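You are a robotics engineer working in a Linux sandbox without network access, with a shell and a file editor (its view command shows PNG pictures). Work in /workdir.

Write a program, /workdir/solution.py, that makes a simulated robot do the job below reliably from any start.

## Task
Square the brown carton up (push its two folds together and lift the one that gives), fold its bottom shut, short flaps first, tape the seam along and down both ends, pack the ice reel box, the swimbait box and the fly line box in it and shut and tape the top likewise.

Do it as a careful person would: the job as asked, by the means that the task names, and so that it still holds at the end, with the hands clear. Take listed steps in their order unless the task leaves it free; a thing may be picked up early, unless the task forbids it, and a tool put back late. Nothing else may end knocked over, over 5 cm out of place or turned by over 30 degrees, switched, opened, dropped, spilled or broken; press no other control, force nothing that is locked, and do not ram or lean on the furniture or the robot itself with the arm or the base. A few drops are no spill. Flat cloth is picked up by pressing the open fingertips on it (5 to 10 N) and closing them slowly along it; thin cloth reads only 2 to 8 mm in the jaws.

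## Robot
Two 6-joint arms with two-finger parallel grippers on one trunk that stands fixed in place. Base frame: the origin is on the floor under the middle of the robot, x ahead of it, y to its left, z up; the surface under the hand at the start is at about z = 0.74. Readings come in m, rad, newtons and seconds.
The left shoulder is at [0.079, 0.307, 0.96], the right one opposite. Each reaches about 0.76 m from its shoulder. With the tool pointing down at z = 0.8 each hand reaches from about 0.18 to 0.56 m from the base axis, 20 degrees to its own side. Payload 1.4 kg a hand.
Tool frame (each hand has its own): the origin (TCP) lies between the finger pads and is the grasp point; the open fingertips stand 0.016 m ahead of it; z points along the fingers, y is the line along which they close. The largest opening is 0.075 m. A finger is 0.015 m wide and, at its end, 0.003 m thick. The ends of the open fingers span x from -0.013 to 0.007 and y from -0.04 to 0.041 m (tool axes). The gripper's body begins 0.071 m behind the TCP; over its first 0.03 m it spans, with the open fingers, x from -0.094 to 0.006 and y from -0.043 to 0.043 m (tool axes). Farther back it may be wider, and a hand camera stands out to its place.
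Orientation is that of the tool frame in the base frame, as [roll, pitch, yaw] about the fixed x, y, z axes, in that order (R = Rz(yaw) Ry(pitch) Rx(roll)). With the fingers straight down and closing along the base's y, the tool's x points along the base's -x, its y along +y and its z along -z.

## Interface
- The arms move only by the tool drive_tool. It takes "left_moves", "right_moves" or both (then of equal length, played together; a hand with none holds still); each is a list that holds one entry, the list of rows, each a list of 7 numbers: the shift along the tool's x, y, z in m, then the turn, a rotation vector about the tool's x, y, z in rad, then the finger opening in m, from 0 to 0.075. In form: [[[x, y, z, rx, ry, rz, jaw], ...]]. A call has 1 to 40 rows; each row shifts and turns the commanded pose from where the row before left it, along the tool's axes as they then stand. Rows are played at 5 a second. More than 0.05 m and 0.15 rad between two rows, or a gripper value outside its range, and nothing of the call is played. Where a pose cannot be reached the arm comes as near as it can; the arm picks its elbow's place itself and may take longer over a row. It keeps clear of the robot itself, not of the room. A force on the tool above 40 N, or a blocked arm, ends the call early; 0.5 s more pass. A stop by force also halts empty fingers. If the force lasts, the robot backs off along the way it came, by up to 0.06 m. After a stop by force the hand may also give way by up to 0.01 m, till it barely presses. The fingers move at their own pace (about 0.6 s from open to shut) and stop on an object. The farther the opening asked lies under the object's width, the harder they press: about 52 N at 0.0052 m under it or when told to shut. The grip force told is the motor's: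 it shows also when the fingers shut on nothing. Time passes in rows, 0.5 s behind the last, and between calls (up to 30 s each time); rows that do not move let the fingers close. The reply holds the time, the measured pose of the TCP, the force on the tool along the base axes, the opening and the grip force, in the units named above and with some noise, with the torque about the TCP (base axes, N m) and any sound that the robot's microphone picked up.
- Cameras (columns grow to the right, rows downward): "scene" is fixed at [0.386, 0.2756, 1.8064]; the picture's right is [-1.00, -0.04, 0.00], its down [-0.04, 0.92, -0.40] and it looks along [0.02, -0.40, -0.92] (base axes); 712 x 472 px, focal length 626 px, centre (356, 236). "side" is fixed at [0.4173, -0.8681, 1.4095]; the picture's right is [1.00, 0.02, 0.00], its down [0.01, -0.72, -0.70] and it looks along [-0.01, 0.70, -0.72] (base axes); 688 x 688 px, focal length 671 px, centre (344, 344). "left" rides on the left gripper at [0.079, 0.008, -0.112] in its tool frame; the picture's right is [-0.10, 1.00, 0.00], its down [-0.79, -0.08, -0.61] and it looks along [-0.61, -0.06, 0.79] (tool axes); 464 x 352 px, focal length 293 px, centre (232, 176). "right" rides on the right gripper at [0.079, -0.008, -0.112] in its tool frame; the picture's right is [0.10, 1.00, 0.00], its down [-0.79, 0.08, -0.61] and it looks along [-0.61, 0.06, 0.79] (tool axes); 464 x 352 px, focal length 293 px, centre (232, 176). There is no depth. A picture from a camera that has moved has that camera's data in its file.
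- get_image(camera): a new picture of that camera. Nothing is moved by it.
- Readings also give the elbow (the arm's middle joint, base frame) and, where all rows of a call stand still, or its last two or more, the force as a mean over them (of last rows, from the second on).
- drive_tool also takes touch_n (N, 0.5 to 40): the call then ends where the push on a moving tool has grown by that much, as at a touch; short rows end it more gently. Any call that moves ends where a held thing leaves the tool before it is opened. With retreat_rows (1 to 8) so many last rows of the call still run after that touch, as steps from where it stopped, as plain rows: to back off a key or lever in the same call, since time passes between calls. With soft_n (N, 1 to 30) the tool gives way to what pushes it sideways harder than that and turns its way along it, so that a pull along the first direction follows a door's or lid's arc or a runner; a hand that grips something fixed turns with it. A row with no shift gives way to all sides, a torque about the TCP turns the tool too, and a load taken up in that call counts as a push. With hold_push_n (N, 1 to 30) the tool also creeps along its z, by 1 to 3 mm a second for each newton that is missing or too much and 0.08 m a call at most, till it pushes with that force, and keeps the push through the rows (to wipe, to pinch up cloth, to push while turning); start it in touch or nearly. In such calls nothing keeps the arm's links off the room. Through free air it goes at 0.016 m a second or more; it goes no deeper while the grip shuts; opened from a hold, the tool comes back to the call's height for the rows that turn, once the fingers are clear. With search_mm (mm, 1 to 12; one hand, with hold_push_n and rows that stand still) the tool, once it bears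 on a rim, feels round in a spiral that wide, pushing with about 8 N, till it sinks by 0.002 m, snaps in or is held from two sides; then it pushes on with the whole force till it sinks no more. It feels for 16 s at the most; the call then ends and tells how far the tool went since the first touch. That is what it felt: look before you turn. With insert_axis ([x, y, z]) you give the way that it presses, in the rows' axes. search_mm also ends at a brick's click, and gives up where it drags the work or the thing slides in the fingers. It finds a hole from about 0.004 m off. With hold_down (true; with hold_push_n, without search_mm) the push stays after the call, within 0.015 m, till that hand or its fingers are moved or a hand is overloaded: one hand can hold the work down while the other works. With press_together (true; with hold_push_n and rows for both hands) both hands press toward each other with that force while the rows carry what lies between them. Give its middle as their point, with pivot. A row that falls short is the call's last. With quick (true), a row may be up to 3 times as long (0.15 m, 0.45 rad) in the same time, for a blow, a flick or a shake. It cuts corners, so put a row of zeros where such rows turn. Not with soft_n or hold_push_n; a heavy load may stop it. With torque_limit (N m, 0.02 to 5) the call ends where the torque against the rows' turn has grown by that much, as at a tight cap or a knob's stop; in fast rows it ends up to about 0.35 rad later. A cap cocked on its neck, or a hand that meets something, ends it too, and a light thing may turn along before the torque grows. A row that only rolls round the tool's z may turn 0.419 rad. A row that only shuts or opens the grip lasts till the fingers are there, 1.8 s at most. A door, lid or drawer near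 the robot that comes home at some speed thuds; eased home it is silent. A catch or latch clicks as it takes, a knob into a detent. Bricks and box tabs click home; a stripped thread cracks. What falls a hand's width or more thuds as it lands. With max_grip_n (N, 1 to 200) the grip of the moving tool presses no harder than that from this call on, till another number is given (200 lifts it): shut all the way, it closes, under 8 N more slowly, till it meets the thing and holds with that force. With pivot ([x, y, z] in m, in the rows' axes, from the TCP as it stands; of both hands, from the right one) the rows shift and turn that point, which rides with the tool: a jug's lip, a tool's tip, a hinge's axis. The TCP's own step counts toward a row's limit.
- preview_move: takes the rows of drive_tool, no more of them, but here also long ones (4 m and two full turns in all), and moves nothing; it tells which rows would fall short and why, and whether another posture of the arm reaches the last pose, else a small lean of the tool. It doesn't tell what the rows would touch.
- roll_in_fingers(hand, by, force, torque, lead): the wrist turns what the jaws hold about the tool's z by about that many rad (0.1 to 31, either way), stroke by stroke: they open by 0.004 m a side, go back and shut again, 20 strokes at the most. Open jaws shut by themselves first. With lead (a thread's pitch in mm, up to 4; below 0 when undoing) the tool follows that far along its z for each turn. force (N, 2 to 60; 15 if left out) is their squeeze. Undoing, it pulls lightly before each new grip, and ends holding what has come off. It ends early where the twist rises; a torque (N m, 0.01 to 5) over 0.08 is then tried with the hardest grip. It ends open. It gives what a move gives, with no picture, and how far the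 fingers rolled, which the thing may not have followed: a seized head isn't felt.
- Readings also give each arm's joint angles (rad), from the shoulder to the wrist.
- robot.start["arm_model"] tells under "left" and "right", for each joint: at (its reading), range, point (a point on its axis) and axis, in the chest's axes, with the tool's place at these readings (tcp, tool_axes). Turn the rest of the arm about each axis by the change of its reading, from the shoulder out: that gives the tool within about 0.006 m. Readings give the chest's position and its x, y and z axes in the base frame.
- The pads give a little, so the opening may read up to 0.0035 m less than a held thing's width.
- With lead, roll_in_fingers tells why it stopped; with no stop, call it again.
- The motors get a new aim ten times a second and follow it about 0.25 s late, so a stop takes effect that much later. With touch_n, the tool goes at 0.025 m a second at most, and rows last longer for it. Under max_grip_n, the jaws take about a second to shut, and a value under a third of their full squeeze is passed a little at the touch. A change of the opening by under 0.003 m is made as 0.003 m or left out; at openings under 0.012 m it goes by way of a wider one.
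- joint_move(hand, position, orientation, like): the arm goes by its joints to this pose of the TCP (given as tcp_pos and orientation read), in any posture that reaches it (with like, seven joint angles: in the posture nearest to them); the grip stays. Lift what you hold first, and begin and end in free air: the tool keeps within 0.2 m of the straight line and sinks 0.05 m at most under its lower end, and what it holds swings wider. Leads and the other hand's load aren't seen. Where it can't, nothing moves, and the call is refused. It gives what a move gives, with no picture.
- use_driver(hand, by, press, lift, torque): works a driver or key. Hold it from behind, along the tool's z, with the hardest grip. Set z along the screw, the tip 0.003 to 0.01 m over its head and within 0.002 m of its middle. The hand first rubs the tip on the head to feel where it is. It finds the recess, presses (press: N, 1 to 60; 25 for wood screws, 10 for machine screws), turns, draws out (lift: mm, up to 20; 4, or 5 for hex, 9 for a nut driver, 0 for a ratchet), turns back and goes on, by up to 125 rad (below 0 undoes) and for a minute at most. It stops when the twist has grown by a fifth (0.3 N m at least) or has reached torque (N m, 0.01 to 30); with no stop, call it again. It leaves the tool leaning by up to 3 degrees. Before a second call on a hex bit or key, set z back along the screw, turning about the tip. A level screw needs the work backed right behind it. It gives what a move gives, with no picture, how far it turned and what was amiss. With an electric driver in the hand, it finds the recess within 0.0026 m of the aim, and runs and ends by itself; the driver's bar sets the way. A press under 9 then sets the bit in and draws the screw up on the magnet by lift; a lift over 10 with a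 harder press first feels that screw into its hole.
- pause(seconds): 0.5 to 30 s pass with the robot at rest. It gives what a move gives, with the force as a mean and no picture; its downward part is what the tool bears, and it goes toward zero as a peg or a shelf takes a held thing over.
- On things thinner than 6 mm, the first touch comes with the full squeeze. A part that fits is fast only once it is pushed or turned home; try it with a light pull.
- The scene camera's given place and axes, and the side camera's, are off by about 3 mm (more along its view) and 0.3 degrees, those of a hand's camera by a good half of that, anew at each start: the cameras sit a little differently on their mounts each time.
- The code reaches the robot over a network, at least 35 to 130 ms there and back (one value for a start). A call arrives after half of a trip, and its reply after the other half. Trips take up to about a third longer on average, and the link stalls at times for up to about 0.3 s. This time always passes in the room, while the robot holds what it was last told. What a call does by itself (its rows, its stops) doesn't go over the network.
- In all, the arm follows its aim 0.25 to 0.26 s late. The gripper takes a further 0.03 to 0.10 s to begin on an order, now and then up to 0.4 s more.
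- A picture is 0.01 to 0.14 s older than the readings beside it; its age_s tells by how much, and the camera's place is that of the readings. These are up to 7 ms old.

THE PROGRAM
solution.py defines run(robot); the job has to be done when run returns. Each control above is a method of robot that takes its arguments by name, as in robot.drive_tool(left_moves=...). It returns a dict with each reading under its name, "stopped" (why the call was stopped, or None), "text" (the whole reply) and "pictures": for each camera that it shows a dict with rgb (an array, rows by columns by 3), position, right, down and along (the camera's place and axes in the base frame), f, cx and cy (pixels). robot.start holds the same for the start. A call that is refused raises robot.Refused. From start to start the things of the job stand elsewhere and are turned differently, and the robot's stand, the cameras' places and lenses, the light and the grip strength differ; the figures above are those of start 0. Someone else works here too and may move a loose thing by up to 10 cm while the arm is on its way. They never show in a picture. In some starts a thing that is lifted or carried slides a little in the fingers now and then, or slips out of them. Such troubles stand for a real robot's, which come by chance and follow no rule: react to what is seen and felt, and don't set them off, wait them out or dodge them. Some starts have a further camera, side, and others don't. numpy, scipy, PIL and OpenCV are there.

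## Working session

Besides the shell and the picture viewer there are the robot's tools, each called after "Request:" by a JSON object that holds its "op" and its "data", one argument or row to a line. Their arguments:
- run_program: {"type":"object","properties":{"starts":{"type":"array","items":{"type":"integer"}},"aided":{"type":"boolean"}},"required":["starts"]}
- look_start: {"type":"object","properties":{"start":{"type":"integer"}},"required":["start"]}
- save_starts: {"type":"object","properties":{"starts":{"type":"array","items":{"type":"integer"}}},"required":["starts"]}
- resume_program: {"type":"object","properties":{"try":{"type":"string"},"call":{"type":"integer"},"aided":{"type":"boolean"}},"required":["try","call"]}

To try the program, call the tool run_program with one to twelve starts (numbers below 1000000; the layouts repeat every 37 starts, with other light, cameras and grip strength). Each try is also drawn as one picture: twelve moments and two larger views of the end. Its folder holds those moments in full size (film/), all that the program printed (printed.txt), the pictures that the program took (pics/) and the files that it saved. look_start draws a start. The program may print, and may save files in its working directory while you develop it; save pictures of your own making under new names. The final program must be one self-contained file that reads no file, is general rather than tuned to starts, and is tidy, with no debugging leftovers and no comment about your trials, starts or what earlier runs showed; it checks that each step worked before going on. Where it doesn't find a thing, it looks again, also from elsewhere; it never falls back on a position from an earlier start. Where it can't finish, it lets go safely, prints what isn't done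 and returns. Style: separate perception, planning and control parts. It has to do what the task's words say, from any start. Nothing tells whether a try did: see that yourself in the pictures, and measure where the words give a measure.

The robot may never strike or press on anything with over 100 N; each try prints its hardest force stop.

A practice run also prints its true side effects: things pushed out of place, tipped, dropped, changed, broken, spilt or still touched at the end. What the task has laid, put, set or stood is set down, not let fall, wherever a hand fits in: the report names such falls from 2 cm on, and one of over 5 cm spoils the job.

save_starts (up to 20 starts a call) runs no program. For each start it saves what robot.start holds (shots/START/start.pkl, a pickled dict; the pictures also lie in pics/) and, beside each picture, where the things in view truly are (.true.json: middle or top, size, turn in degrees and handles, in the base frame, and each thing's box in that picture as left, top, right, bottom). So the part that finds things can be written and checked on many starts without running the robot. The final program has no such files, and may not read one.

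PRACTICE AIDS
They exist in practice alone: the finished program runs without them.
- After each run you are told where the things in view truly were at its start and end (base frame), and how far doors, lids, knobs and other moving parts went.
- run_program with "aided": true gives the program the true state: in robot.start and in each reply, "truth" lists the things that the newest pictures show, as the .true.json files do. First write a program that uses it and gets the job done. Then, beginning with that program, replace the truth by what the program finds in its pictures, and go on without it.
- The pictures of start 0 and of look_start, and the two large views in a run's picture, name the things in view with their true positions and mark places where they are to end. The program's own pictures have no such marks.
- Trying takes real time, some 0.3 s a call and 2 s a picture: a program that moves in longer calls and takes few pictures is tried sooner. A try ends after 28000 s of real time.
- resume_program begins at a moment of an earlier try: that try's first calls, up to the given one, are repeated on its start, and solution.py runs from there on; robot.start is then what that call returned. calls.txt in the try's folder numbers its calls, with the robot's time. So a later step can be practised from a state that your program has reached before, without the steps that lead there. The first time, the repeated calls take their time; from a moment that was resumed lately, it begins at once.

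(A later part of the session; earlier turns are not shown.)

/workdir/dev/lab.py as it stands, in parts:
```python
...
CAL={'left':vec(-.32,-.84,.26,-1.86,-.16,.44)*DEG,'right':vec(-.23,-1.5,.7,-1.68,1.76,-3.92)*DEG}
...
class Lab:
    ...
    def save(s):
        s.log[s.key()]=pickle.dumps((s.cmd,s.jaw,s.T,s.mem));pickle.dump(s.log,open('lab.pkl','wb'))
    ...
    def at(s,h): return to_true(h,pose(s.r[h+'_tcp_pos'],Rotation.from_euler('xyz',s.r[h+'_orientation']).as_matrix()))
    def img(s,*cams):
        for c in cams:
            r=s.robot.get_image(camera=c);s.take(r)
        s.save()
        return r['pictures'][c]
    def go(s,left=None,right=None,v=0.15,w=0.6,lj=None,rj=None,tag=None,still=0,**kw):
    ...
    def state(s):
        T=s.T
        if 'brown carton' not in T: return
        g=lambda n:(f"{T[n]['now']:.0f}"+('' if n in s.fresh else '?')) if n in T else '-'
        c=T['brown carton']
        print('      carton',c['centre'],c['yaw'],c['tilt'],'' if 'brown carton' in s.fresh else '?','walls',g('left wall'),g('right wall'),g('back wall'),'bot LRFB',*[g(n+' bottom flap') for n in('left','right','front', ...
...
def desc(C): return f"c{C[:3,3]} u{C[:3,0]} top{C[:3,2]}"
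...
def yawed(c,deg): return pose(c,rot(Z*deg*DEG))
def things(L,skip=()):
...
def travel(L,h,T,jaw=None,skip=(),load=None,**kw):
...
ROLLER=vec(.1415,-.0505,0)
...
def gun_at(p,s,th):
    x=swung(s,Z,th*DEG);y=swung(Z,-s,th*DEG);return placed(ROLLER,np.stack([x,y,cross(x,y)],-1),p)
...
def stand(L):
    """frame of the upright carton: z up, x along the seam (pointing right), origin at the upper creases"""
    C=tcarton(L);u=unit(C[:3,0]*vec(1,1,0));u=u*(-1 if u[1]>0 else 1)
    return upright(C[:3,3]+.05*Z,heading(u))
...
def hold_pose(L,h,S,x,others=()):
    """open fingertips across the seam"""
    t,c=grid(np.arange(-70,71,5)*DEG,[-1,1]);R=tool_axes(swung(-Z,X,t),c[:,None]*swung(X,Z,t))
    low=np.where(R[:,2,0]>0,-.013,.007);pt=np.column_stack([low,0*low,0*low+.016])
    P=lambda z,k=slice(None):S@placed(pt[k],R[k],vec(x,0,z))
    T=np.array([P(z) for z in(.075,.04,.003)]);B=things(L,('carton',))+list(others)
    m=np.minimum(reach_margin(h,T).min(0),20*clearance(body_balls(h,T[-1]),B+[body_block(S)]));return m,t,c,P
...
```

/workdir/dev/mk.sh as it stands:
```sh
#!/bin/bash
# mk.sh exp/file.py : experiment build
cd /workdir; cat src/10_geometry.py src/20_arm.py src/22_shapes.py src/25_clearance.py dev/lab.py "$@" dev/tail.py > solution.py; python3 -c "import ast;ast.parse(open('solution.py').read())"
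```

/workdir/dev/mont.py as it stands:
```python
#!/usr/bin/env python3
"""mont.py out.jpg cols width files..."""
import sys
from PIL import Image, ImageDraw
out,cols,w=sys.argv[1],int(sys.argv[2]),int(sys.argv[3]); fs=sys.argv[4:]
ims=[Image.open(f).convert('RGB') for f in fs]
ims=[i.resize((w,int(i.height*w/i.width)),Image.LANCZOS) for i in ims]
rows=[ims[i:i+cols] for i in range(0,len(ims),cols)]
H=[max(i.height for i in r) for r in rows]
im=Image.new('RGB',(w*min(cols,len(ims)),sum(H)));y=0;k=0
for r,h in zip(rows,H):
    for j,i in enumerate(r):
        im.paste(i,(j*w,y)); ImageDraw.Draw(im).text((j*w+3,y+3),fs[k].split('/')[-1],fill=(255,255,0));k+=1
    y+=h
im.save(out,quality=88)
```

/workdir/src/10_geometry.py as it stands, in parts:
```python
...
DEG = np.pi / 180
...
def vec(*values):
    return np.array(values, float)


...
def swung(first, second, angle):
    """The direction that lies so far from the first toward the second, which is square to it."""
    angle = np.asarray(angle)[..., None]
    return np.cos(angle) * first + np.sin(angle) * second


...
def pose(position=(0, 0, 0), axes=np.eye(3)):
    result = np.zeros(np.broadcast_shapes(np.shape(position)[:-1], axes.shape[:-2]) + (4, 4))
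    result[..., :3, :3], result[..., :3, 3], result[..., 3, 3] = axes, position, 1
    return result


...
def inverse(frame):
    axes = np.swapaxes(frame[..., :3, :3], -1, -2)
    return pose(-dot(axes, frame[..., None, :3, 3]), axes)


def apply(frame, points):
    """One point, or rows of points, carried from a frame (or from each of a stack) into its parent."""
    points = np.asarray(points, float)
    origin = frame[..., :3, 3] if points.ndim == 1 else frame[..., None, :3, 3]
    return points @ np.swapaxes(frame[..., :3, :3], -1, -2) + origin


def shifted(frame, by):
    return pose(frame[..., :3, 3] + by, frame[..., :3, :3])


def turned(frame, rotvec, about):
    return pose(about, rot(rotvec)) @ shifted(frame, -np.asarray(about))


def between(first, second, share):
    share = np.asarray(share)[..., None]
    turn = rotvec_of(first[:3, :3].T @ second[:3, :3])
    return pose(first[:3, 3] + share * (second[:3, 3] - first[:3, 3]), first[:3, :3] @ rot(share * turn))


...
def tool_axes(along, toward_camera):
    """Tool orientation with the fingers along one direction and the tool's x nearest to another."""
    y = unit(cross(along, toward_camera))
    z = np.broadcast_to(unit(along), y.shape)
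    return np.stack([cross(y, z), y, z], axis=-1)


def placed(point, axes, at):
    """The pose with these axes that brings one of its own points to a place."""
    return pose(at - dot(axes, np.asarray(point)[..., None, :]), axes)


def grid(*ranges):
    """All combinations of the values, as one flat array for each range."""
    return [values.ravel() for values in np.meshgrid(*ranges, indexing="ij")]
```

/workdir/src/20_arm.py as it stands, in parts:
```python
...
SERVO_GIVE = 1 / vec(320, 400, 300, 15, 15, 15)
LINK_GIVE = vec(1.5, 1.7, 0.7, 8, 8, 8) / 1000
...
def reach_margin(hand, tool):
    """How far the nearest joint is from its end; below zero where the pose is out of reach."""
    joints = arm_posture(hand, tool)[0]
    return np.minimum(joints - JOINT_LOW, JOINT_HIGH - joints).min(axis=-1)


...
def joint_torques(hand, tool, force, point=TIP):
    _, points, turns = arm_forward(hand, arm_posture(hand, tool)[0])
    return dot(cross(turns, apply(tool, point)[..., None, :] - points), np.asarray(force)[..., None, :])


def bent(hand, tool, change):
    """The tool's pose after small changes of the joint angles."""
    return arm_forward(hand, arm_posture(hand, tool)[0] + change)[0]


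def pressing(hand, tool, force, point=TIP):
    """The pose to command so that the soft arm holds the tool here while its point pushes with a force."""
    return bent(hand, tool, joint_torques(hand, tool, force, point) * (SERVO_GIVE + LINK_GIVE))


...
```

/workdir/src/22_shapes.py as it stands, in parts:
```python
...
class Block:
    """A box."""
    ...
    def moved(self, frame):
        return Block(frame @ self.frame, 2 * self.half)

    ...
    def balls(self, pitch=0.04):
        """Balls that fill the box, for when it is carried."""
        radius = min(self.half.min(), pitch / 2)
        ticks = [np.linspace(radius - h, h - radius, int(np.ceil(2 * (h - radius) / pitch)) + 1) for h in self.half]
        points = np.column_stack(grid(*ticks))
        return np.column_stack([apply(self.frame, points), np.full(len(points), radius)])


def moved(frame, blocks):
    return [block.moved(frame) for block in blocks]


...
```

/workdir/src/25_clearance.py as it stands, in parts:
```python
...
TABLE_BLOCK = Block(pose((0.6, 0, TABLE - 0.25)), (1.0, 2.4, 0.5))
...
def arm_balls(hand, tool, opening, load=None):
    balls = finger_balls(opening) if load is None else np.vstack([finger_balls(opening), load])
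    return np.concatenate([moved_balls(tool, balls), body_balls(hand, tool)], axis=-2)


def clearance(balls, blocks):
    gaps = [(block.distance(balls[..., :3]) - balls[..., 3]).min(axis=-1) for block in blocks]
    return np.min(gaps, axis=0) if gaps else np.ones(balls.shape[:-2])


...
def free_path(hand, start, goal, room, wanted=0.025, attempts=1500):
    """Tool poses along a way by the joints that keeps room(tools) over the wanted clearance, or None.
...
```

Request:
{"op": "resume_program", "data": {
  "try": "027_start5",
  "call": 179,
  "aided": true
}}

```text
start 5: the program ran to its end; ended at 371 s after 25 calls; force stops 0; side effects: none; picture: runs/033_start5/film.png
truly, at the start (base frame, m): brown carton middle [0.411, -0.037, 0.742], turned -76.0 degrees; ice reel box middle [0.404, 0.22, 0.76], turned -75.0 degrees; brown carton inside top [0.367, -0.048, 0.818], turned -76.0 degrees; swimbait box middle [0.392, 0.356, 0.755], turned 152.0 degrees; fly line box middle [0.561, 0.262, 0.757], turned 23.0 degrees; brown carton left bottom flap middle [0.32, -0.024, 0.748], turned to 0.0 degrees (shut 90.0, open 0.0); brown carton front bottom flap middle [0.325, -0.059, 0.742], turned to 0.0 degrees (shut 90.0, open 0.0); brown carton left wall middle [0.402, -0.003, 0.748], turned to 2.0 degrees (shut 90.0, open 0.0); brown carton back bottom flap middle [0.362, -0.205, 0.751], turned to 0.0 degrees (shut 90.0, open 0.0); brown carton left top flap middle [0.484, 0.018, 0.748], turned to 0.0 degrees (shut 90.0, open 0.0); brown carton back wall middle [0.448, -0.183, 0.751], turned to 178.0 degrees (shut 90.0, open 0.0); brown carton right bottom flap middle [0.374, -0.238, 0.744], turned to -0.0 degrees (shut 90.0,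 open 0.0); brown carton front top flap middle [0.497, -0.015, 0.742], turned to 0.0 degrees (shut 90.0, open 0.0); brown carton right wall middle [0.456, -0.217, 0.744], turned to 2.0 degrees (shut 90.0, open 0.0); brown carton back top flap middle [0.534, -0.161, 0.751], turned to 0.0 degrees (shut 90.0, open 0.0); brown carton right top flap middle [0.539, -0.196, 0.744], turned to -0.0 degrees (shut 90.0, open 0.0)
truly, at the end (base frame, m): brown carton middle [0.323, -0.084, 0.866], turned -68.0 degrees; ice reel box middle [0.404, 0.22, 0.76], turned -75.0 degrees; swimbait box middle [0.392, 0.356, 0.755], turned 152.0 degrees; fly line box middle [0.561, 0.262, 0.757], turned 23.0 degrees; brown carton right wall middle [0.437, -0.162, 0.866], turned to 87.4 degrees (shut 90.0, open 0.0); brown carton right bottom flap middle [0.424, -0.126, 0.914], turned to 89.4 degrees (shut 90.0, open 0.0); red tape gun middle [0.412, -0.398, 0.769], turned 10.0 degrees; brown carton front bottom flap middle [0.351, -0.073, 0.941], turned to 51.6 degrees (shut 90.0, open 0.0); brown carton right top flap middle [0.437, -0.162, 0.782], turned to 0.1 degrees (shut 90.0, open 0.0); brown carton left wall middle [0.355, 0.046, 0.866], turned to 87.4 degrees (shut 90.0, open 0.0); brown carton front top flap middle [0.324, -0.083, 0.778], turned to 1.9 degrees (shut 90.0, open 0.0); brown carton back bottom flap middle [0.447, -0.042, 0.947], turned to 37.7 degrees (shut 90.0, open 0.0); brown carton left bottom flap middle [0.367, 0.01, 0.913], turned to 90.4 degrees (shut 90.0, open 0.0); brown carton left top flap middle [0.355, 0.045, 0.782], turned to 0.8 degrees (shut 90.0, open 0.0); brown carton back wall middle [0.468, -0.033, 0.866], turned to 92.6 degrees (shut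 90.0, open 0.0); brown carton back top flap middle [0.469, -0.033, 0.778], turned to -0.9 degrees (shut 90.0, open 0.0)
truly, parts that move: brown carton left bottom flap turns from 90 (shut) to 0 (open) degrees: 0 at the start, 0 to 90.5 on the way, 90.4 at the end; brown carton front bottom flap turns from 90 (shut) to 0 (open) degrees: 0 at the start, -0.9 to 90.3 on the way, 51.6 at the end; brown carton left wall turns from 90 (shut) to 0 (open) degrees: 2 at the start, 2 to 88.3 on the way, 87.4 at the end; brown carton back bottom flap turns from 90 (shut) to 0 (open) degrees: 0 at the start, -1.4 to 67.7 on the way, 37.7 at the end; brown carton left top flap turns from 90 (shut) to 0 (open) degrees: 0 at the start, 0 to 0.8 on the way, 0.8 at the end; brown carton back wall turns from 90 (shut) to 0 (open) degrees: 178 at the start, 91.7 to 178 on the way, 92.6 at the end; brown carton right bottom flap turns from 90 (shut) to 0 (open) degrees: -0 at the start, -0 to 90 on the way, 89.4 at the end; brown carton front top flap turns from 90 (shut) to 0 (open) degrees: 0 at the start, -1.7 to 7.8 on the way, 1.9 at the end
edge [-0. -1. -0.] [(np.float64(0.32), 'left', array([ 50.,   0., 180.,  35.]), np.float64(0.0)), (np.float64(0.28), 'right', array([ 50., 180.,   0.,  35.]), np.float64(-0.04))]
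pressed t=326.5 | l p[ 0.306 -0.104  0.981] e[ 11.2 -22.8  36.1] 10.0d F[-2.6, 4.7, 18.0] g0.0
      carton [0.332, -0.077, 0.866] -68.0 90  walls 88 88 92 bot LRFB 90 89 -1 -1 top 1 0 1 1
15 [-3.4, 1.8, 14.2]
      carton [0.334, -0.077, 0.866] -68.0 90  walls 88 88 92 bot LRFB 90 89 15 -1 top 1 0 -1 3
35 [-1.4, 0.2, 8.8]
      carton [0.336, -0.077, 0.866] -68.0 90  walls 88 88 92 bot LRFB 90 89 31 -1 top 1 0 -2 3
60 [-0.2, -1.7, 6.0]
      carton [0.333, -0.077, 0.866] -68.0 90  walls 88 88 92 bot LRFB 90 89 58 -1 top 1 0 0 2
92 [-2.1, -0.5, 10.0]
      carton [0.335, -0.076, 0.866] -68.0 90  walls 88 88 92 bot LRFB 90 90 90 -1 top 1 0 -2 3
      carton [0.335, -0.076, 0.866] -68.0 90  walls 88 88 92 bot LRFB 90 90 90 -1 top 1 0 -2 3
      carton [0.339, -0.078, 0.866] -67.0 90  walls 88 88 92 bot LRFB 90 89 52 -1 top 1 0 -1 2
edge [0. 1. 0.] [(np.float64(0.19), 'left', array([30., 30.,  0., 42.]), np.float64(0.0)), (np.float64(0.16), 'right', array([ 40., 135., 195.,  42.]), np.float64(0.0))]
pressed t=352.9 | l p[ 0.513 -0.002  0.979] e[ 24.  -13.   29.8] 8.7d F[-1.2, 1.2, 17.2] g0.0
      carton [0.339, -0.077, 0.868] -67.0 90  walls 87 87 93 bot LRFB 90 89 52 -1 top 1 0 -1? 2
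15 [0.3, 3.7, 17.3]
      carton [0.336, -0.078, 0.866] -67.0 90  walls 87 87 93 bot LRFB 90 89 52 7 top 1 0 0 -0
35 [-3.2, 1.6, 15.3]
      carton [0.337, -0.078, 0.866] -67.0 90  walls 87 87 93 bot LRFB 90 89 52 26 top 1 0 -0 1
60 [1.6, -0.1, 8.1]
      carton [0.337, -0.078, 0.866] -67.0 90  walls 87 87 93 bot LRFB 90 89 52 56 top 1 0 4 1
92 [1.9, 3.6, 12.6]
      carton [0.332, -0.08, 0.866] -67.0 90  walls 87 87 93 bot LRFB 90 89 53 68 top 1 0 8 -3
      carton [0.332, -0.08, 0.866] -67.0 90  walls 87 87 93 bot LRFB 90 89 53 68 top 1 0 8 -3
      carton [0.323, -0.084, 0.866] -68.0 90  walls 87 87 93 bot LRFB 90 89 52 38 top 1 0 2 -1
      carton [0.323, -0.084, 0.866] -68.0 90  walls 87 87 93 bot LRFB 90 89 52 38 top 1 0 2 -1
```

```bash
cd /workdir
cat runs/016_start0/printed.txt | cut -c1-150 | grep carton | tail -4
cat >> dev/lab.py <<'E'
def gun_frame(L): t=L.T['red tape gun'];return yawed(t['centre'],t['yaw'])
def gun_hold(cam,gx,beta=0,deep=.010): return pose((gx,-.017,-deep),tool_axes(swung(-Z,X,beta*DEG),cam*swung(X,Z,beta*DEG)))
GUN=[Block(pose((-.09,-.017,0)),(.126,.02,.032)),Block(pose((.036,.0085,0)),(.1,.1,.056)),Block(pose((.12,-.035,0)),(.066,.055,.056))]
def gun_load(G): return np.vstack([b.moved(inverse(G)).balls(.03) for b in GUN])
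E
cat > exp/t1.py <<'E'
def run(robot):
    L=Lab(robot);L.img('side','scene');F=gun_frame(L);h='right';A=gun_hold(-1,-.075);B=gun_hold(1,-.04)
    c=apply(F,(.0,0,0))
    for d in range(0,90,5):
        D=turned(F,d*DEG*Z,c);m=min(reach_margin(h,shifted(D@G,z*Z)) for G in(A,B) for z in(0,.06))
        if m>.12:break
    print('turn',d,m)
    travel(L,h,shifted(F@A,.07*Z),.05,max_grip_n=200);L.go(right=F@A,v=.08);L.go(rj=0,still=5,tag='gripA')
    L.go(right=shifted(F@A,.03*Z),v=.05,still=5,tag='lifted');L.img('side');print(L.T['red tape gun'])
    L.go(right=[shifted(turned(F,x*DEG*Z,c)@A,.03*Z) for x in np.linspace(0,d,6)],w=.5);L.go(right=D@A,v=.04,still=2,tag='down');L.go(rj=.05,still=3)
    L.go(right=shifted(D@A,.07*Z),v=.1);L.img('side','scene');print(L.T['red tape gun'],D[:3,3]);F=gun_frame(L)
    travel(L,h,shifted(F@B,.07*Z),.05);L.go(right=F@B,v=.08);L.go(rj=0,still=5,tag='gripB');L.img('right')
    L.go(right=shifted(F@B,.08*Z),v=.05,still=5,tag='lifted');L.img('side','scene','right');print(L.T['red tape gun'],(L.at(h)@inverse(B))[:3,3])
    L.mem['grip']=B;L.mem['gunhome']=F;L.save()
E
dev/mk.sh exp/t1.py; python3 dev/dry.py 033; tail -1 runs/033_start5/calls.txt
```

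```text
state 370.7 17
turn 30 0.12043214996233886
{'name': 'red tape gun', 'centre': [0.412, -0.398, 0.769], 'size': [0.307, 0.125, 0.058], 'yaw': 10.0, 'tilt': 0, 'foot_top_z': [0.74, 0.798], 'handles': [[0.323, -0.431, 0.769]]}
{'name': 'red tape gun', 'centre': [0.412, -0.398, 0.769], 'size': [0.307, 0.125, 0.058], 'yaw': 10.0, 'tilt': 0, 'foot_top_z': [0.74, 0.798], 'handles': [[0.323, -0.431, 0.769]]} [ 0.412 -0.398  0.769]
GOAL MARGIN right -0.46455205284712076
  margin None right -0.46 [-0.444  0.285  2.133  0.723  0.     2.524]
  margin None right -0.46 [-0.444  0.478  2.217  0.446  0.     2.524]
  margin lifted right -0.46 [-0.444  0.263  2.115  0.763  0.     2.524]
{'name': 'red tape gun', 'centre': [0.412, -0.398, 0.769], 'size': [0.307, 0.125, 0.058], 'yaw': 10.0, 'tilt': 0, 'foot_top_z': [0.74, 0.798], 'handles': [[0.323, -0.431, 0.769]]} [ 0.412 -0.398  0.849]
204 370.8 s get_image
```

```bash
cd /workdir; sed -i 's/if m>.12:break/if m>.25:break/' exp/t1.py; dev/mk.sh exp/t1.py; python3 dev/dry.py 033 | head -2
```

```text
state 370.7 17
turn 40 0.29835256995764414
```

Request:
{"op": "resume_program", "data": {
  "try": "033_start5",
  "call": 204,
  "aided": true
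}}

```text
start 5: the program ran to its end; ended at 399 s after 21 calls; force stops 0; side effects: order gun is still touched; picture: runs/034_start5/film.png
truly, at the start (base frame, m): brown carton middle [0.411, -0.037, 0.742], turned -76.0 degrees; ice reel box middle [0.404, 0.22, 0.76], turned -75.0 degrees; brown carton inside top [0.367, -0.048, 0.818], turned -76.0 degrees; swimbait box middle [0.392, 0.356, 0.755], turned 152.0 degrees; fly line box middle [0.561, 0.262, 0.757], turned 23.0 degrees; brown carton left bottom flap middle [0.32, -0.024, 0.748], turned to 0.0 degrees (shut 90.0, open 0.0); brown carton front bottom flap middle [0.325, -0.059, 0.742], turned to 0.0 degrees (shut 90.0, open 0.0); brown carton left wall middle [0.402, -0.003, 0.748], turned to 2.0 degrees (shut 90.0, open 0.0); brown carton back bottom flap middle [0.362, -0.205, 0.751], turned to 0.0 degrees (shut 90.0, open 0.0); brown carton left top flap middle [0.484, 0.018, 0.748], turned to 0.0 degrees (shut 90.0, open 0.0); brown carton back wall middle [0.448, -0.183, 0.751], turned to 178.0 degrees (shut 90.0, open 0.0); brown carton right bottom flap middle [0.374, -0.238, 0.744], turned to -0.0 degrees (shut 90.0, open 0.0); brown carton front top flap middle [0.497, -0.015, 0.742], turned to 0.0 degrees (shut 90.0, open 0.0); brown carton right wall middle [0.456, -0.217, 0.744], turned to 2.0 degrees (shut 90.0, open 0.0); brown carton back top flap middle [0.534, -0.161, 0.751], turned to 0.0 degrees (shut 90.0, open 0.0); brown carton right top flap middle [0.539, -0.196, 0.744], turned to -0.0 degrees (shut 90.0, open 0.0)
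truly, at the end (base frame, m): brown carton middle [0.323, -0.084, 0.866], turned -68.0 degrees; ice reel box middle [0.404, 0.22, 0.76], turned -75.0 degrees; swimbait box middle [0.392, 0.356, 0.755], turned 152.0 degrees; fly line box middle [0.561, 0.262, 0.757], turned 23.0 degrees; red tape gun middle [0.406, -0.4, 0.841], turned 51.0 degrees; brown carton right wall middle [0.437, -0.162, 0.866], turned to 87.4 degrees (shut 90.0, open 0.0); brown carton right top flap middle [0.437, -0.162, 0.782], turned to 0.1 degrees (shut 90.0, open 0.0); brown carton left wall middle [0.355, 0.046, 0.866], turned to 87.4 degrees (shut 90.0, open 0.0); brown carton right bottom flap middle [0.424, -0.126, 0.914], turned to 89.4 degrees (shut 90.0, open 0.0); brown carton left bottom flap middle [0.367, 0.01, 0.913], turned to 90.4 degrees (shut 90.0, open 0.0); brown carton left top flap middle [0.355, 0.045, 0.782], turned to 0.8 degrees (shut 90.0, open 0.0); brown carton front top flap middle [0.324, -0.083, 0.778], turned to 1.9 degrees (shut 90.0, open 0.0); brown carton front bottom flap middle [0.351, -0.073, 0.941], turned to 51.6 degrees (shut 90.0, open 0.0); brown carton back bottom flap middle [0.447, -0.042, 0.947], turned to 37.7 degrees (shut 90.0, open 0.0); brown carton back wall middle [0.468, -0.033, 0.866], turned to 92.6 degrees (shut 90.0, open 0.0); brown carton back top flap middle [0.469, -0.033, 0.778], turned to -0.9 degrees (shut 90.0, open 0.0)
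truly, parts that move: brown carton left bottom flap turns from 90 (shut) to 0 (open) degrees: 0 at the start, 0 to 90.5 on the way, 90.4 at the end; brown carton front bottom flap turns from 90 (shut) to 0 (open) degrees: 0 at the start, -0.9 to 90.3 on the way, 51.6 at the end; brown carton left wall turns from 90 (shut) to 0 (open) degrees: 2 at the start, 2 to 88.3 on the way, 87.4 at the end; brown carton back bottom flap turns from 90 (shut) to 0 (open) degrees: 0 at the start, -1.4 to 67.7 on the way, 37.7 at the end; brown carton left top flap turns from 90 (shut) to 0 (open) degrees: 0 at the start, 0 to 0.8 on the way, 0.8 at the end; brown carton back wall turns from 90 (shut) to 0 (open) degrees: 178 at the start, 91.7 to 178 on the way, 92.6 at the end; brown carton right bottom flap turns from 90 (shut) to 0 (open) degrees: -0 at the start, -0 to 90 on the way, 89.4 at the end; brown carton front top flap turns from 90 (shut) to 0 (open) degrees: 0 at the start, -1.7 to 7.8 on the way, 1.9 at the end
turn 40 0.29835256995764414
gripA t=376.4 | r p[ 0.343 -0.43   0.761] e[ 1.5 -1.8  2.1] 0.4d F[0.9, 1.2, 1.3] g0.0218
      carton [0.323, -0.084, 0.866] -68.0 90  walls 87 87 93 bot LRFB 90 89 52 38 top 1 0 2 -1
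lifted t=378.8 | r p[ 0.338 -0.428  0.787] e[-3.2 -0.4 -1.6] 0.9d F[0.1, 0.5, -3.6] g0.0218
      carton [0.323, -0.084, 0.866] -68.0 90  walls 87 87 93 bot LRFB 90 89 52 38 top 1 0 2 -1
{'name': 'red tape gun', 'centre': [0.406, -0.399, 0.793], 'size': [0.307, 0.125, 0.058], 'yaw': 11.0, 'tilt': 2, 'foot_top_z': [0.759, 0.826], 'handles': [[0.318, -0.433, 0.795]]}
down t=382.8 | r p[ 0.379 -0.467  0.761] e[ 2.4 -1.   2.2] 0.2d F[-0.7, -0.3, 1.9] g0.0218
      carton [0.323, -0.084, 0.866] -68.0 90  walls 87 87 93 bot LRFB 90 89 52 38 top 1 0 2 -1
{'name': 'red tape gun', 'centre': [0.411, -0.398, 0.769], 'size': [0.307, 0.125, 0.058], 'yaw': 51.0, 'tilt': 0, 'foot_top_z': [0.74, 0.798], 'handles': [[0.366, -0.482, 0.769]]} [ 0.412 -0.398  0.769]
gripB t=395.7 | r p[ 0.401 -0.442  0.761] e[ 1.6 -2.   2.2] 0.1d F[1.0, -0.4, 2.4] g0.0218
      carton [0.323, -0.084, 0.866] -68.0 90  walls 87 87 93 bot LRFB 90 89 52 38 top 1 0 2 -1
lifted t=399.1 | r p[ 0.397 -0.444  0.835] e[-2.  -4.1 -3.6] 1.4d F[0.1, -0.2, -4.8] g0.0218
      carton [0.323, -0.084, 0.866] -68.0 90  walls 87 87 93 bot LRFB 90 89 52 38 top 1 0 2 -1
{'name': 'red tape gun', 'centre': [0.406, -0.4, 0.841], 'size': [0.307, 0.125, 0.058], 'yaw': 51.0, 'tilt': 2, 'foot_top_z': [0.808, 0.875], 'handles': [[0.361, -0.484, 0.844]]} [ 0.409 -0.402  0.845]
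```

```bash
cd /workdir; tail -1 runs/034_start5/calls.txt; cat >> dev/lab.py <<'E'
def gun_tool(L,S,x,z,th,F=(0,0,0),y=0.):
    """roller centre at (x,y,z) of the carton; F = force of the roller on the work, carton axes"""
    G=L.mem['grip'];T=S@gun_at(vec(x,y,z),X,th)@G;iG=inverse(G)
    ch=joint_torques('right',T,S[:3,:3]@vec(*F),apply(iG,ROLLER))+joint_torques('right',T,4.0*Z,apply(iG,(.02,0,0)))
    return bent('right',T,ch*(SERVO_GIVE+LINK_GIVE))
def gun_show(L,S,tag):
    G=inverse(S)@L.at('right')@inverse(L.mem['grip']);t=L.T['red tape gun']
    print(tag,'roller',(1000*apply(G,ROLLER)).round(),'th',round(np.arctan2(G[2,0],G[0,0])/DEG),'FR',(S[:3,:3].T@L.r['right_contact_force']+4*Z).round(1),'FL',(S[:3,:3].T@L.r['left_contact_force']).round(1),'gap',L.r['right_finger_gap'],'true-model centre',(1000*(apply(inverse(S),t['centre'])-G[:3,3])).round() if 'red tape gun' in L.fresh else '');L.state()
E
cat > exp/t2.py <<'E'
def run(robot):
    L=Lab(robot);L.img('side');S=stand(L);print(desc(S));L.mem['S']=S
    m,t,c,P=hold_pose(L,'left',shifted(S,.007*S[:3,1]),-.05);m=m-9*(t<25*DEG);i=m.argmax();print(m[i],t[i]/DEG,c[i])
    travel(L,'left',P(.075,i),.075)
    for z,f in((.04,1),(.025,8),(.012,12),(.003,17)):L.go(left=pressing('left',P(z,i),-f*Z),v=.04,still=2,tag=f'z{z}')
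    L.img('side','scene')
    travel(L,'right',gun_tool(L,S,.1256+.025,-.045,-88),skip=('red tape gun',),load=gun_load(L.mem['grip']));L.img('side','scene','right');gun_show(L,S,'ready')
    L.go(right=gun_tool(L,S,.1256,-.045,-88,(-3,0,0)),v=.03,still=3);L.img('side','scene');gun_show(L,S,'on wall')
    for z in(-.025,-.005):
        L.go(right=gun_tool(L,S,.1256,z,-88,(-3,0,2)),v=.03,still=2);L.img('side','scene');gun_show(L,S,f'up{z}')
E
dev/mk.sh exp/t2.py; python3 dev/dry.py 034
```

```text
225 399.4 s get_image
state 399.1 13
c[ 0.396 -0.058  0.916] u[ 0.37  -0.929  0.   ] top[0. 0. 1.]
1.042406562910676 50.0 -1
  margin None right 0.1 [-0.553  0.271  1.843  0.84  -0.12   1.955]
ready roller [157.  17. -24.] th -86 FR [0. 0. 4.] FL [0. 0. 0.] gap 0 true-model centre 
on wall roller [111.  14. -25.] th -90 FR [0. 0. 4.] FL [0. 0. 0.] gap 0 true-model centre 
up-0.025 roller [112.  21.   6.] th -90 FR [0. 0. 4.] FL [0. 0. 0.] gap 0 true-model centre 
up-0.005 roller [111.  21.  26.] th -90 FR [0. 0. 4.] FL [0. 0. 0.] gap 0 true-model centre 
```

Request:
{"op": "resume_program", "data": {
  "try": "034_start5",
  "call": 225,
  "aided": true
}}

```text
start 5: the program ran to its end; ended at 417 s after 10 calls; force stops 0; side effects: order carton back bottom is still touched; order carton front bottom is still touched; picture: runs/035_start5/film.png
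truly, at the start (base frame, m): brown carton middle [0.411, -0.037, 0.742], turned -76.0 degrees; ice reel box middle [0.404, 0.22, 0.76], turned -75.0 degrees; brown carton inside top [0.367, -0.048, 0.818], turned -76.0 degrees; swimbait box middle [0.392, 0.356, 0.755], turned 152.0 degrees; fly line box middle [0.561, 0.262, 0.757], turned 23.0 degrees; brown carton left bottom flap middle [0.32, -0.024, 0.748], turned to 0.0 degrees (shut 90.0, open 0.0); brown carton front bottom flap middle [0.325, -0.059, 0.742], turned to 0.0 degrees (shut 90.0, open 0.0); brown carton left wall middle [0.402, -0.003, 0.748], turned to 2.0 degrees (shut 90.0, open 0.0); brown carton back bottom flap middle [0.362, -0.205, 0.751], turned to 0.0 degrees (shut 90.0, open 0.0); brown carton left top flap middle [0.484, 0.018, 0.748], turned to 0.0 degrees (shut 90.0, open 0.0); brown carton back wall middle [0.448, -0.183, 0.751], turned to 178.0 degrees (shut 90.0, open 0.0); brown carton right bottom flap middle [0.374, -0.238, 0.744], turned to -0.0 degrees (shut 90.0, open 0.0); brown carton front top flap middle [0.497, -0.015, 0.742], turned to 0.0 degrees (shut 90.0, open 0.0); brown carton right wall middle [0.456, -0.217, 0.744], turned to 2.0 degrees (shut 90.0, open 0.0); brown carton back top flap middle [0.534, -0.161, 0.751], turned to 0.0 degrees (shut 90.0, open 0.0); brown carton right top flap middle [0.539, -0.196, 0.744], turned to -0.0 degrees (shut 90.0, open 0.0)
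truly, at the end (base frame, m): brown carton middle [0.322, -0.083, 0.866], turned -69.0 degrees; ice reel box middle [0.404, 0.22, 0.76], turned -75.0 degrees; swimbait box middle [0.392, 0.356, 0.755], turned 152.0 degrees; fly line box middle [0.561, 0.262, 0.757], turned 23.0 degrees; brown carton left bottom flap middle [0.367, 0.01, 0.913], turned to 90.4 degrees (shut 90.0, open 0.0); brown carton back bottom flap middle [0.442, -0.043, 0.944], turned to 45.6 degrees (shut 90.0, open 0.0); brown carton front bottom flap middle [0.357, -0.069, 0.922], turned to 82.7 degrees (shut 90.0, open 0.0); brown carton left wall middle [0.354, 0.047, 0.866], turned to 87.4 degrees (shut 90.0, open 0.0); brown carton back wall middle [0.468, -0.033, 0.866], turned to 92.6 degrees (shut 90.0, open 0.0); brown carton right bottom flap middle [0.423, -0.126, 0.913], turned to 89.8 degrees (shut 90.0, open 0.0); brown carton left top flap middle [0.354, 0.046, 0.782], turned to 0.8 degrees (shut 90.0, open 0.0); brown carton right wall middle [0.436, -0.162, 0.866], turned to 87.4 degrees (shut 90.0, open 0.0); brown carton back top flap middle [0.468, -0.033, 0.778], turned to -0.3 degrees (shut 90.0, open 0.0); brown carton front top flap middle [0.323, -0.082, 0.778], turned to 1.3 degrees (shut 90.0, open 0.0); brown carton right top flap middle [0.435, -0.161, 0.782], turned to 1.3 degrees (shut 90.0, open 0.0); red tape gun middle [0.589, -0.462, 0.789], turned 125.0 degrees
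truly, parts that move: brown carton left bottom flap turns from 90 (shut) to 0 (open) degrees: 0 at the start, 0 to 90.4 on the way, 90.4 at the end; brown carton front bottom flap turns from 90 (shut) to 0 (open) degrees: 0 at the start, 0 to 90.3 on the way, 82.7 at the end; brown carton left wall turns from 90 (shut) to 0 (open) degrees: 2 at the start, 2 to 87.4 on the way, 87.4 at the end; brown carton back bottom flap turns from 90 (shut) to 0 (open) degrees: 0 at the start, 0 to 75.5 on the way, 45.6 at the end; brown carton left top flap turns from 90 (shut) to 0 (open) degrees: 0 at the start, 0 to 0.8 on the way, 0.8 at the end; brown carton back wall turns from 90 (shut) to 0 (open) degrees: 178 at the start, 92.6 to 178 on the way, 92.6 at the end; brown carton right bottom flap turns from 90 (shut) to 0 (open) degrees: -0 at the start, -0 to 90 on the way, 89.8 at the end; brown carton front top flap turns from 90 (shut) to 0 (open) degrees: 0 at the start, 0 to 4.5 on the way, 1.3 at the end
c[ 0.396 -0.058  0.916] u[ 0.37  -0.929  0.   ] top[0. 0. 1.]
1.042406562910676 50.0 -1
z0.04 t=405.6 | l p[ 0.38  -0.001  0.973] e[ 0.8 -1.1  4. ] 1.0d F[1.3, -0.6, 1.6] g0.0746
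      carton [0.323, -0.084, 0.866] -68.0 90  walls 87 87 93 bot LRFB 90 89 52 41 top 1 0 2 -1
z0.025 t=407.7 | l p[0.378 0.003 0.95 ] e[ 11.5 -10.6  15.7] 5.3d F[0.1, 0.1, 8.1] g0.0747
      carton [0.323, -0.083, 0.866] -68.0 90  walls 87 87 93 bot LRFB 90 89 66 62 top 1 0 2 -1
z0.012 t=409.5 | l p[0.381 0.003 0.936] e[ 22.9 -19.1  25.3] 9.2d F[0.7, 1.8, 12.4] g0.0747
      carton [0.323, -0.083, 0.866] -68.0 90  walls 87 87 93 bot LRFB 90 89 82 73 top 1 0 2 -1
z0.003 t=411.4 | l p[0.387 0.004 0.927] e[ 38.7 -28.5  36.4] 14.2d F[1.5, 0.9, 18.3] g0.0747
      carton [0.32, -0.085, 0.866] -68.0 90  walls 87 87 93 bot LRFB 90 90 90 76 top 1 0 4 -4
   ! ['heard: thud', 'stopped in row 19 (right hand): the held thing left the tool; the commanded pose is now the measured one']
   stopped stopped in row 19 (right hand): the held thing left the tool; the commanded pose is now the measured one
ABORT t=416.4 | l p[ 0.4   -0.005  0.942] e[ 52.3 -38.1  51.5] 19.2d F[0.3, -0.3, 4.8] g0.0747 | r p[ 0.523 -0.319  1.092] e[0. 0. 0.] 0.0d F[0.9, -0.3, 0.6] g0.0
      carton [0.322, -0.083, 0.866] -69.0 90  walls 87 87 93 bot LRFB 90 90 83 46 top 1 1 1 -0
aborted
```

```bash
cd /workdir; ls runs/035_start5/film runs/035_start5/pics | tail -30 | tr '\n' ' '; tail -8 runs/035_start5/calls.txt; dev/mont.py v/a.jpg 2 700 $(ls runs/035_start5/pics/*.png | tail -3) $(ls runs/035_start5/film/* | tail -1)
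```

```text
runs/035_start5/film: 00_371s.png 01_371s.png 02_392s.png 03_392s.png 04_392s.png 05_392s.png 06_412s.png 07_412s.png 08_412s.png 09_412s.png 10_417s.png 11_417s.png  runs/035_start5/pics: 275_right.json 275_right.png 276_side.json 276_side.png 282_side.json 282_side.png 283_scene.json 283_scene.png 285_side.json 285_side.png 228 405.6 s drive_tool
229 407.7 s drive_tool
230 409.5 s drive_tool
231 411.4 s drive_tool
232 411.5 s get_image
233 411.6 s get_image
234 416.4 s drive_tool
235 416.5 s get_image
```

View /workdir/v/a.jpg

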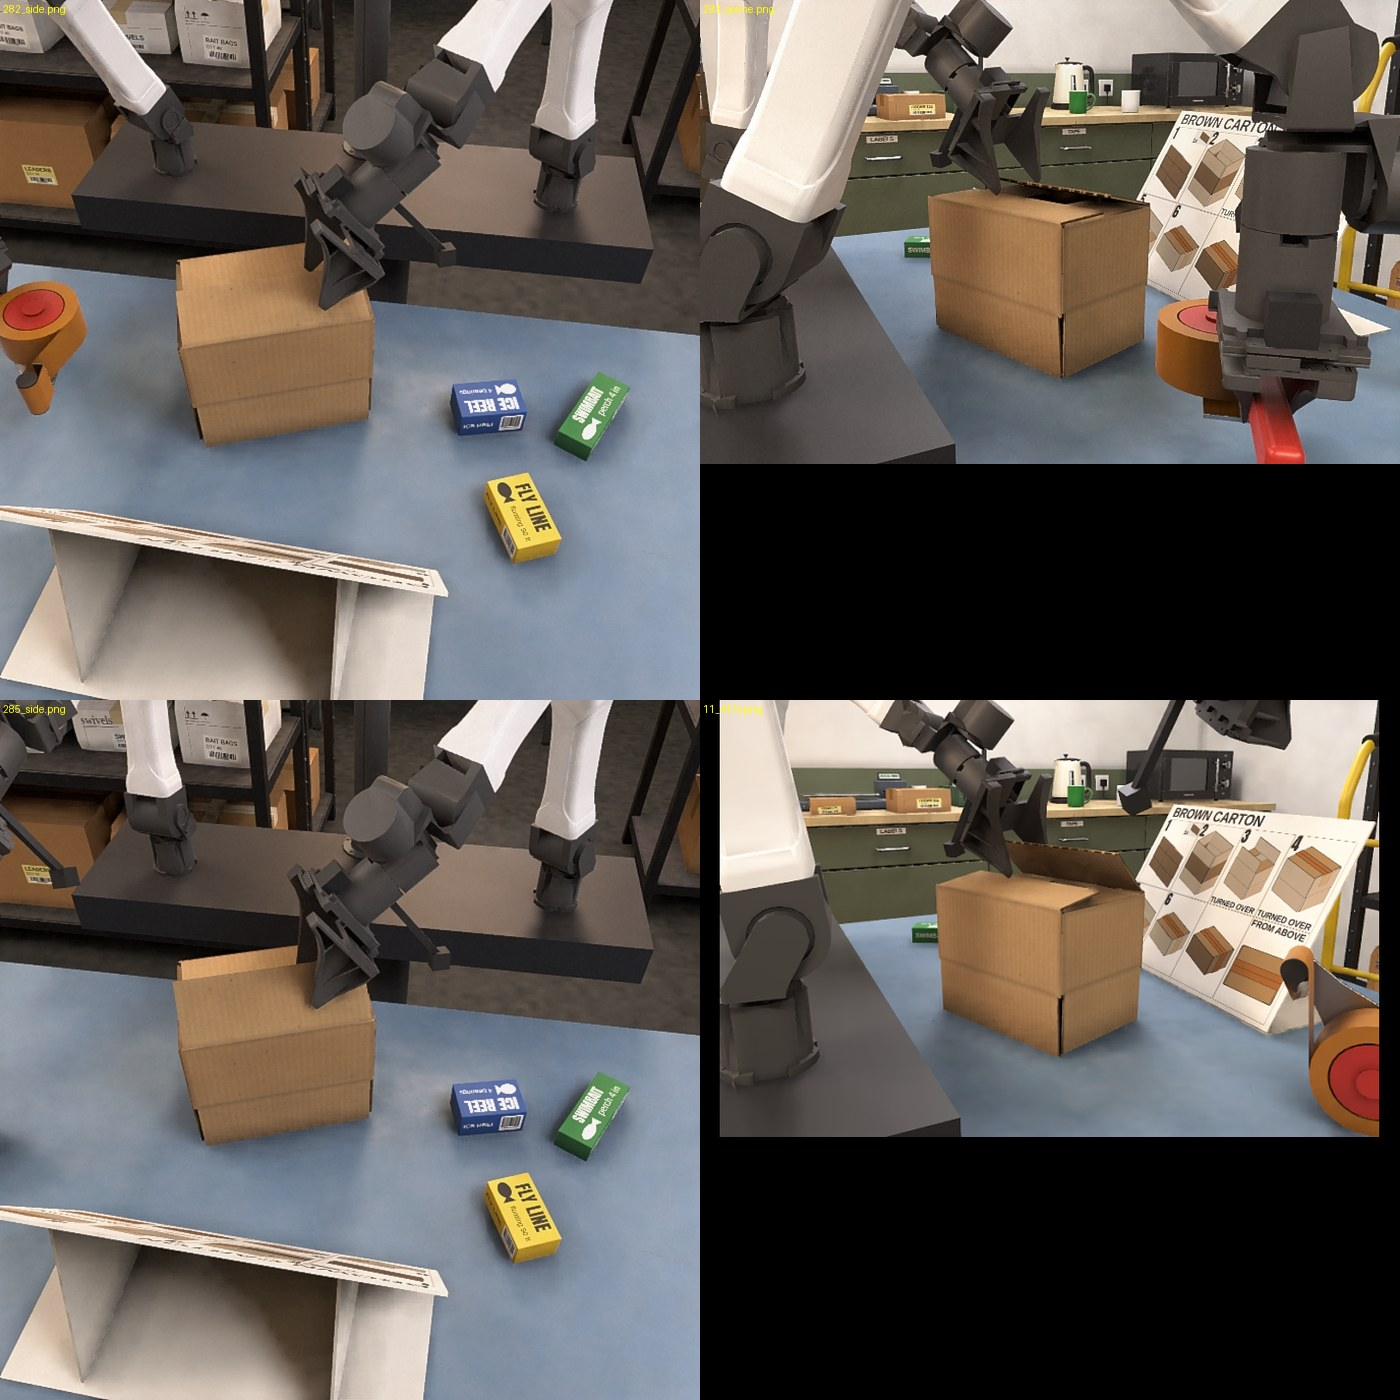

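```bash
cd /workdir
cat > exp/t3.py <<'E'
def run(robot):
    L=Lab(robot);L.img('side');S=stand(L);L.mem['S']=S;print(L.r['right_gripper_force'])
    h='right';T=gun_tool(L,S,.1256+.025,-.045,-88);B=things(L,('red tape gun',));load=gun_load(L.mem['grip'])
    P=free_path(h,L.cmd[h],T,lambda t:clearance(arm_balls(h,t,.02,load),B))
    for k in np.array_split(np.arange(len(P)),6):
        L.go(right=[P[i] for i in k],v=.1,w=.4,still=2);L.img('side','right');G=L.at(h)@inverse(L.mem['grip']);t=L.T['red tape gun']
        print(L.r['clock'],L.at(h)[:3,3],G[:3,0],G[:3,2],L.r['right_gripper_force'],L.r['right_finger_gap'],L.r['right_contact_force'],L.r['right_moment'],'red tape gun' in L.fresh,(1000*apply(inverse(G),t['centre'])).round(),(1000*apply(inverse(G),t['handles'][0])).round())
    L.img('scene')
E
dev/mk.sh exp/t3.py
```

```text
(no output)
```

Request:
{"op": "resume_program", "data": {
  "try": "034_start5",
  "call": 225,
  "aided": true
}}

```text
start 5: the program ran to its end; ended at 405 s after 6 calls; force stops 0; side effects: none; picture: runs/036_start5/film.png
truly, at the start (base frame, m): brown carton middle [0.411, -0.037, 0.742], turned -76.0 degrees; ice reel box middle [0.404, 0.22, 0.76], turned -75.0 degrees; brown carton inside top [0.367, -0.048, 0.818], turned -76.0 degrees; swimbait box middle [0.392, 0.356, 0.755], turned 152.0 degrees; fly line box middle [0.561, 0.262, 0.757], turned 23.0 degrees; brown carton left bottom flap middle [0.32, -0.024, 0.748], turned to 0.0 degrees (shut 90.0, open 0.0); brown carton front bottom flap middle [0.325, -0.059, 0.742], turned to 0.0 degrees (shut 90.0, open 0.0); brown carton left wall middle [0.402, -0.003, 0.748], turned to 2.0 degrees (shut 90.0, open 0.0); brown carton back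 bottom flap middle [0.362, -0.205, 0.751], turned to 0.0 degrees (shut 90.0, open 0.0); brown carton left top flap middle [0.484, 0.018, 0.748], turned to 0.0 degrees (shut 90.0, open 0.0); brown carton back wall middle [0.448, -0.183, 0.751], turned to 178.0 degrees (shut 90.0, open 0.0); brown carton right bottom flap middle [0.374, -0.238, 0.744], turned to -0.0 degrees (shut 90.0, open 0.0); brown carton front top flap middle [0.497, -0.015, 0.742], turned to 0.0 degrees (shut 90.0, open 0.0); brown carton right wall middle [0.456, -0.217, 0.744], turned to 2.0 degrees (shut 90.0, open 0.0); brown carton back top flap middle [0.534, -0.161, 0.751], turned to 0.0 degrees (shut 90.0, open 0.0); brown carton right top flap middle [0.539, -0.196, 0.744], turned to -0.0 degrees (shut 90.0, open 0.0)
truly, at the end (base frame, m): brown carton middle [0.323, -0.084, 0.866], turned -68.0 degrees; ice reel box middle [0.404, 0.22, 0.76], turned -75.0 degrees; swimbait box middle [0.392, 0.356, 0.755], turned 152.0 degrees; fly line box middle [0.561, 0.262, 0.757], turned 23.0 degrees; red tape gun middle [0.594, -0.443, 0.769], turned 99.0 degrees; brown carton right wall middle [0.437, -0.162, 0.866], turned to 87.4 degrees (shut 90.0, open 0.0); brown carton right bottom flap middle [0.424, -0.126, 0.914], turned to 89.4 degrees (shut 90.0, open 0.0); brown carton left wall middle [0.355, 0.046, 0.866], turned to 87.4 degrees (shut 90.0, open 0.0); brown carton right top flap middle [0.437, -0.162, 0.782], turned to 0.1 degrees (shut 90.0, open 0.0); brown carton left bottom flap middle [0.367, 0.01, 0.913], turned to 90.4 degrees (shut 90.0, open 0.0); brown carton left top flap middle [0.355, 0.045, 0.782], turned to 0.8 degrees (shut 90.0, open 0.0); brown carton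 front bottom flap middle [0.351, -0.073, 0.941], turned to 51.6 degrees (shut 90.0, open 0.0); brown carton back bottom flap middle [0.447, -0.042, 0.947], turned to 37.7 degrees (shut 90.0, open 0.0); brown carton back wall middle [0.468, -0.033, 0.866], turned to 92.6 degrees (shut 90.0, open 0.0); brown carton front top flap middle [0.324, -0.083, 0.778], turned to 1.9 degrees (shut 90.0, open 0.0); brown carton back top flap middle [0.469, -0.033, 0.778], turned to -0.9 degrees (shut 90.0, open 0.0)
truly, parts that move: brown carton left bottom flap turns from 90 (shut) to 0 (open) degrees: 0 at the start, 0 to 90.4 on the way, 90.4 at the end; brown carton front bottom flap turns from 90 (shut) to 0 (open) degrees: 0 at the start, 0 to 51.6 on the way, 51.6 at the end; brown carton left wall turns from 90 (shut) to 0 (open) degrees: 2 at the start, 2 to 87.4 on the way, 87.4 at the end; brown carton back bottom flap turns from 90 (shut) to 0 (open) degrees: 0 at the start, 0 to 37.7 on the way, 37.7 at the end; brown carton left top flap turns from 90 (shut) to 0 (open) degrees: 0 at the start, 0 to 0.8 on the way, 0.8 at the end; brown carton back wall turns from 90 (shut) to 0 (open) degrees: 178 at the start, 92.6 to 178 on the way, 92.6 at the end; brown carton right bottom flap turns from 90 (shut) to 0 (open) degrees: -0 at the start, -0 to 89.4 on the way, 89.4 at the end; brown carton front top flap turns from 90 (shut) to 0 (open) degrees: 0 at the start, 0 to 1.9 on the way, 1.9 at the end
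57.9
402.2 [ 0.424 -0.474  0.914] [ 0.656  0.752 -0.062] [-0.195  0.248  0.949] 58.3 0.0218 [0.4, -1.0, -4.0] [-0.29, 0.13, -0.01] True [-3.  3. -2.] [-97. -15.  -1.]
   ! ['heard: thud', 'stopped in row 8 (right hand): the held thing left the tool; the commanded pose is now the measured one']
   stopped stopped in row 8 (right hand): the held thing left the tool; the commanded pose is now the measured one
ABORT t=404.7 | l p[0.299 0.329 0.979] e[-1.5 -0.5 -0.9] 0.5d F[0.9, -0.5, 0.1] g0.0 | r p[ 0.477 -0.427  0.964] e[0. 0. 0.] 0.0d F[0.6, 0.1, 0.1] g0.0
      carton [0.323, -0.084, 0.866] -68.0 90  walls 87 87 93 bot LRFB 90 89 52 38 top 1 0 2 -1
aborted
```

```bash
cd /workdir; tail -2 runs/036_start5/calls.txt; cat >> dev/lab.py <<'E'
def gun_grips():
    cam,gx,be,ga=grid([-1,1],[-.11,-.075,-.045],np.arange(-40,41,10)*DEG,np.arange(-30,31,10)*DEG)
    al=swung(swung(-Z,X,be),Y,ga);R=tool_axes(al,cam[:,None]*swung(X,Z,be));k=(cam>0)|(gx<-.07)
    return placed(vec(0,0,-.008),R,np.column_stack([gx,0*gx-.017,0*gx]))[k],(np.abs(be)*.1+np.abs(ga)*.6+np.abs(gx+.06))[k]
def fetch_gun(L):
    h='right';B=gun_hold(1,-.04);D=yawed((.40,-.42,.769),60)
    for k in range(3):
        L.img('side','scene');F=gun_frame(L);print(L.T['red tape gun'])
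        if min(reach_margin(h,shifted(F@B,z*Z)) for z in(0,.06))>.1:break
        G,c=gun_grips();m=reach_margin(h,np.array([F@G,F@G@pose((0,0,-.05)),shifted(F@G,.03*Z),D@G,D@G@pose((0,0,-.05))])).min(0)
        i=(np.minimum(m,.2)-c*.3-9*(m<.03)-9*(clearance(arm_balls(h,F@G,.045),[TABLE_BLOCK])<.001)).argmax();A=G[i];print('via',m[i],c[i])
        travel(L,h,F@A@pose((0,0,-.05)),.05,max_grip_n=200);L.go(right=F@A,v=.08);L.go(rj=0,still=5,tag='gripA')
        L.go(right=[shifted(between(F,D,s)@A,.025*Z) for s in np.linspace(0,1,6)],v=.1,w=.5);L.go(right=D@A,v=.04,still=2);L.go(rj=.05,still=3);L.go(right=D@A@pose((0,0,-.06)),v=.1)
    travel(L,h,shifted(F@B,.07*Z),.05);L.go(right=F@B,v=.08);L.go(rj=0,still=5,tag='gripB')
    L.go(right=shifted(F@B,.08*Z),v=.05,still=2);L.mem['grip']=B;L.save()
E
sed -i 's/L=Lab(robot);L.img(.side.);S=stand(L);L.mem\[.S.\]=S;print/L=Lab(robot);L.jaw["right"]=.05;fetch_gun(L);S=stand(L);L.mem["S"]=S;print/' exp/t3.py; dev/mk.sh exp/t3.py; python3 dev/dry.py 036 2>&1 | head
```

```text
230 404.7 s drive_tool
231 404.8 s get_image
state 404.7 3
{'name': 'red tape gun', 'centre': [0.594, -0.443, 0.769], 'size': [0.307, 0.125, 0.058], 'yaw': 99.0, 'tilt': 0, 'foot_top_z': [0.74, 0.798], 'handles': [[0.626, -0.533, 0.769]]}
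via 0.30056928635104363 0.17207963267948967
{'name': 'red tape gun', 'centre': [0.594, -0.443, 0.769], 'size': [0.307, 0.125, 0.058], 'yaw': 99.0, 'tilt': 0, 'foot_top_z': [0.74, 0.798], 'handles': [[0.626, -0.533, 0.769]]}
via 0.30056928635104363 0.17207963267948967
{'name': 'red tape gun', 'centre': [0.594, -0.443, 0.769], 'size': [0.307, 0.125, 0.058], 'yaw': 99.0, 'tilt': 0, 'foot_top_z': [0.74, 0.798], 'handles': [[0.626, -0.533, 0.769]]}
via 0.30056928635104363 0.17207963267948967
GOAL MARGIN right -1.404033901419311
no path right 0.05455438048222594 0.01499999999999993
```

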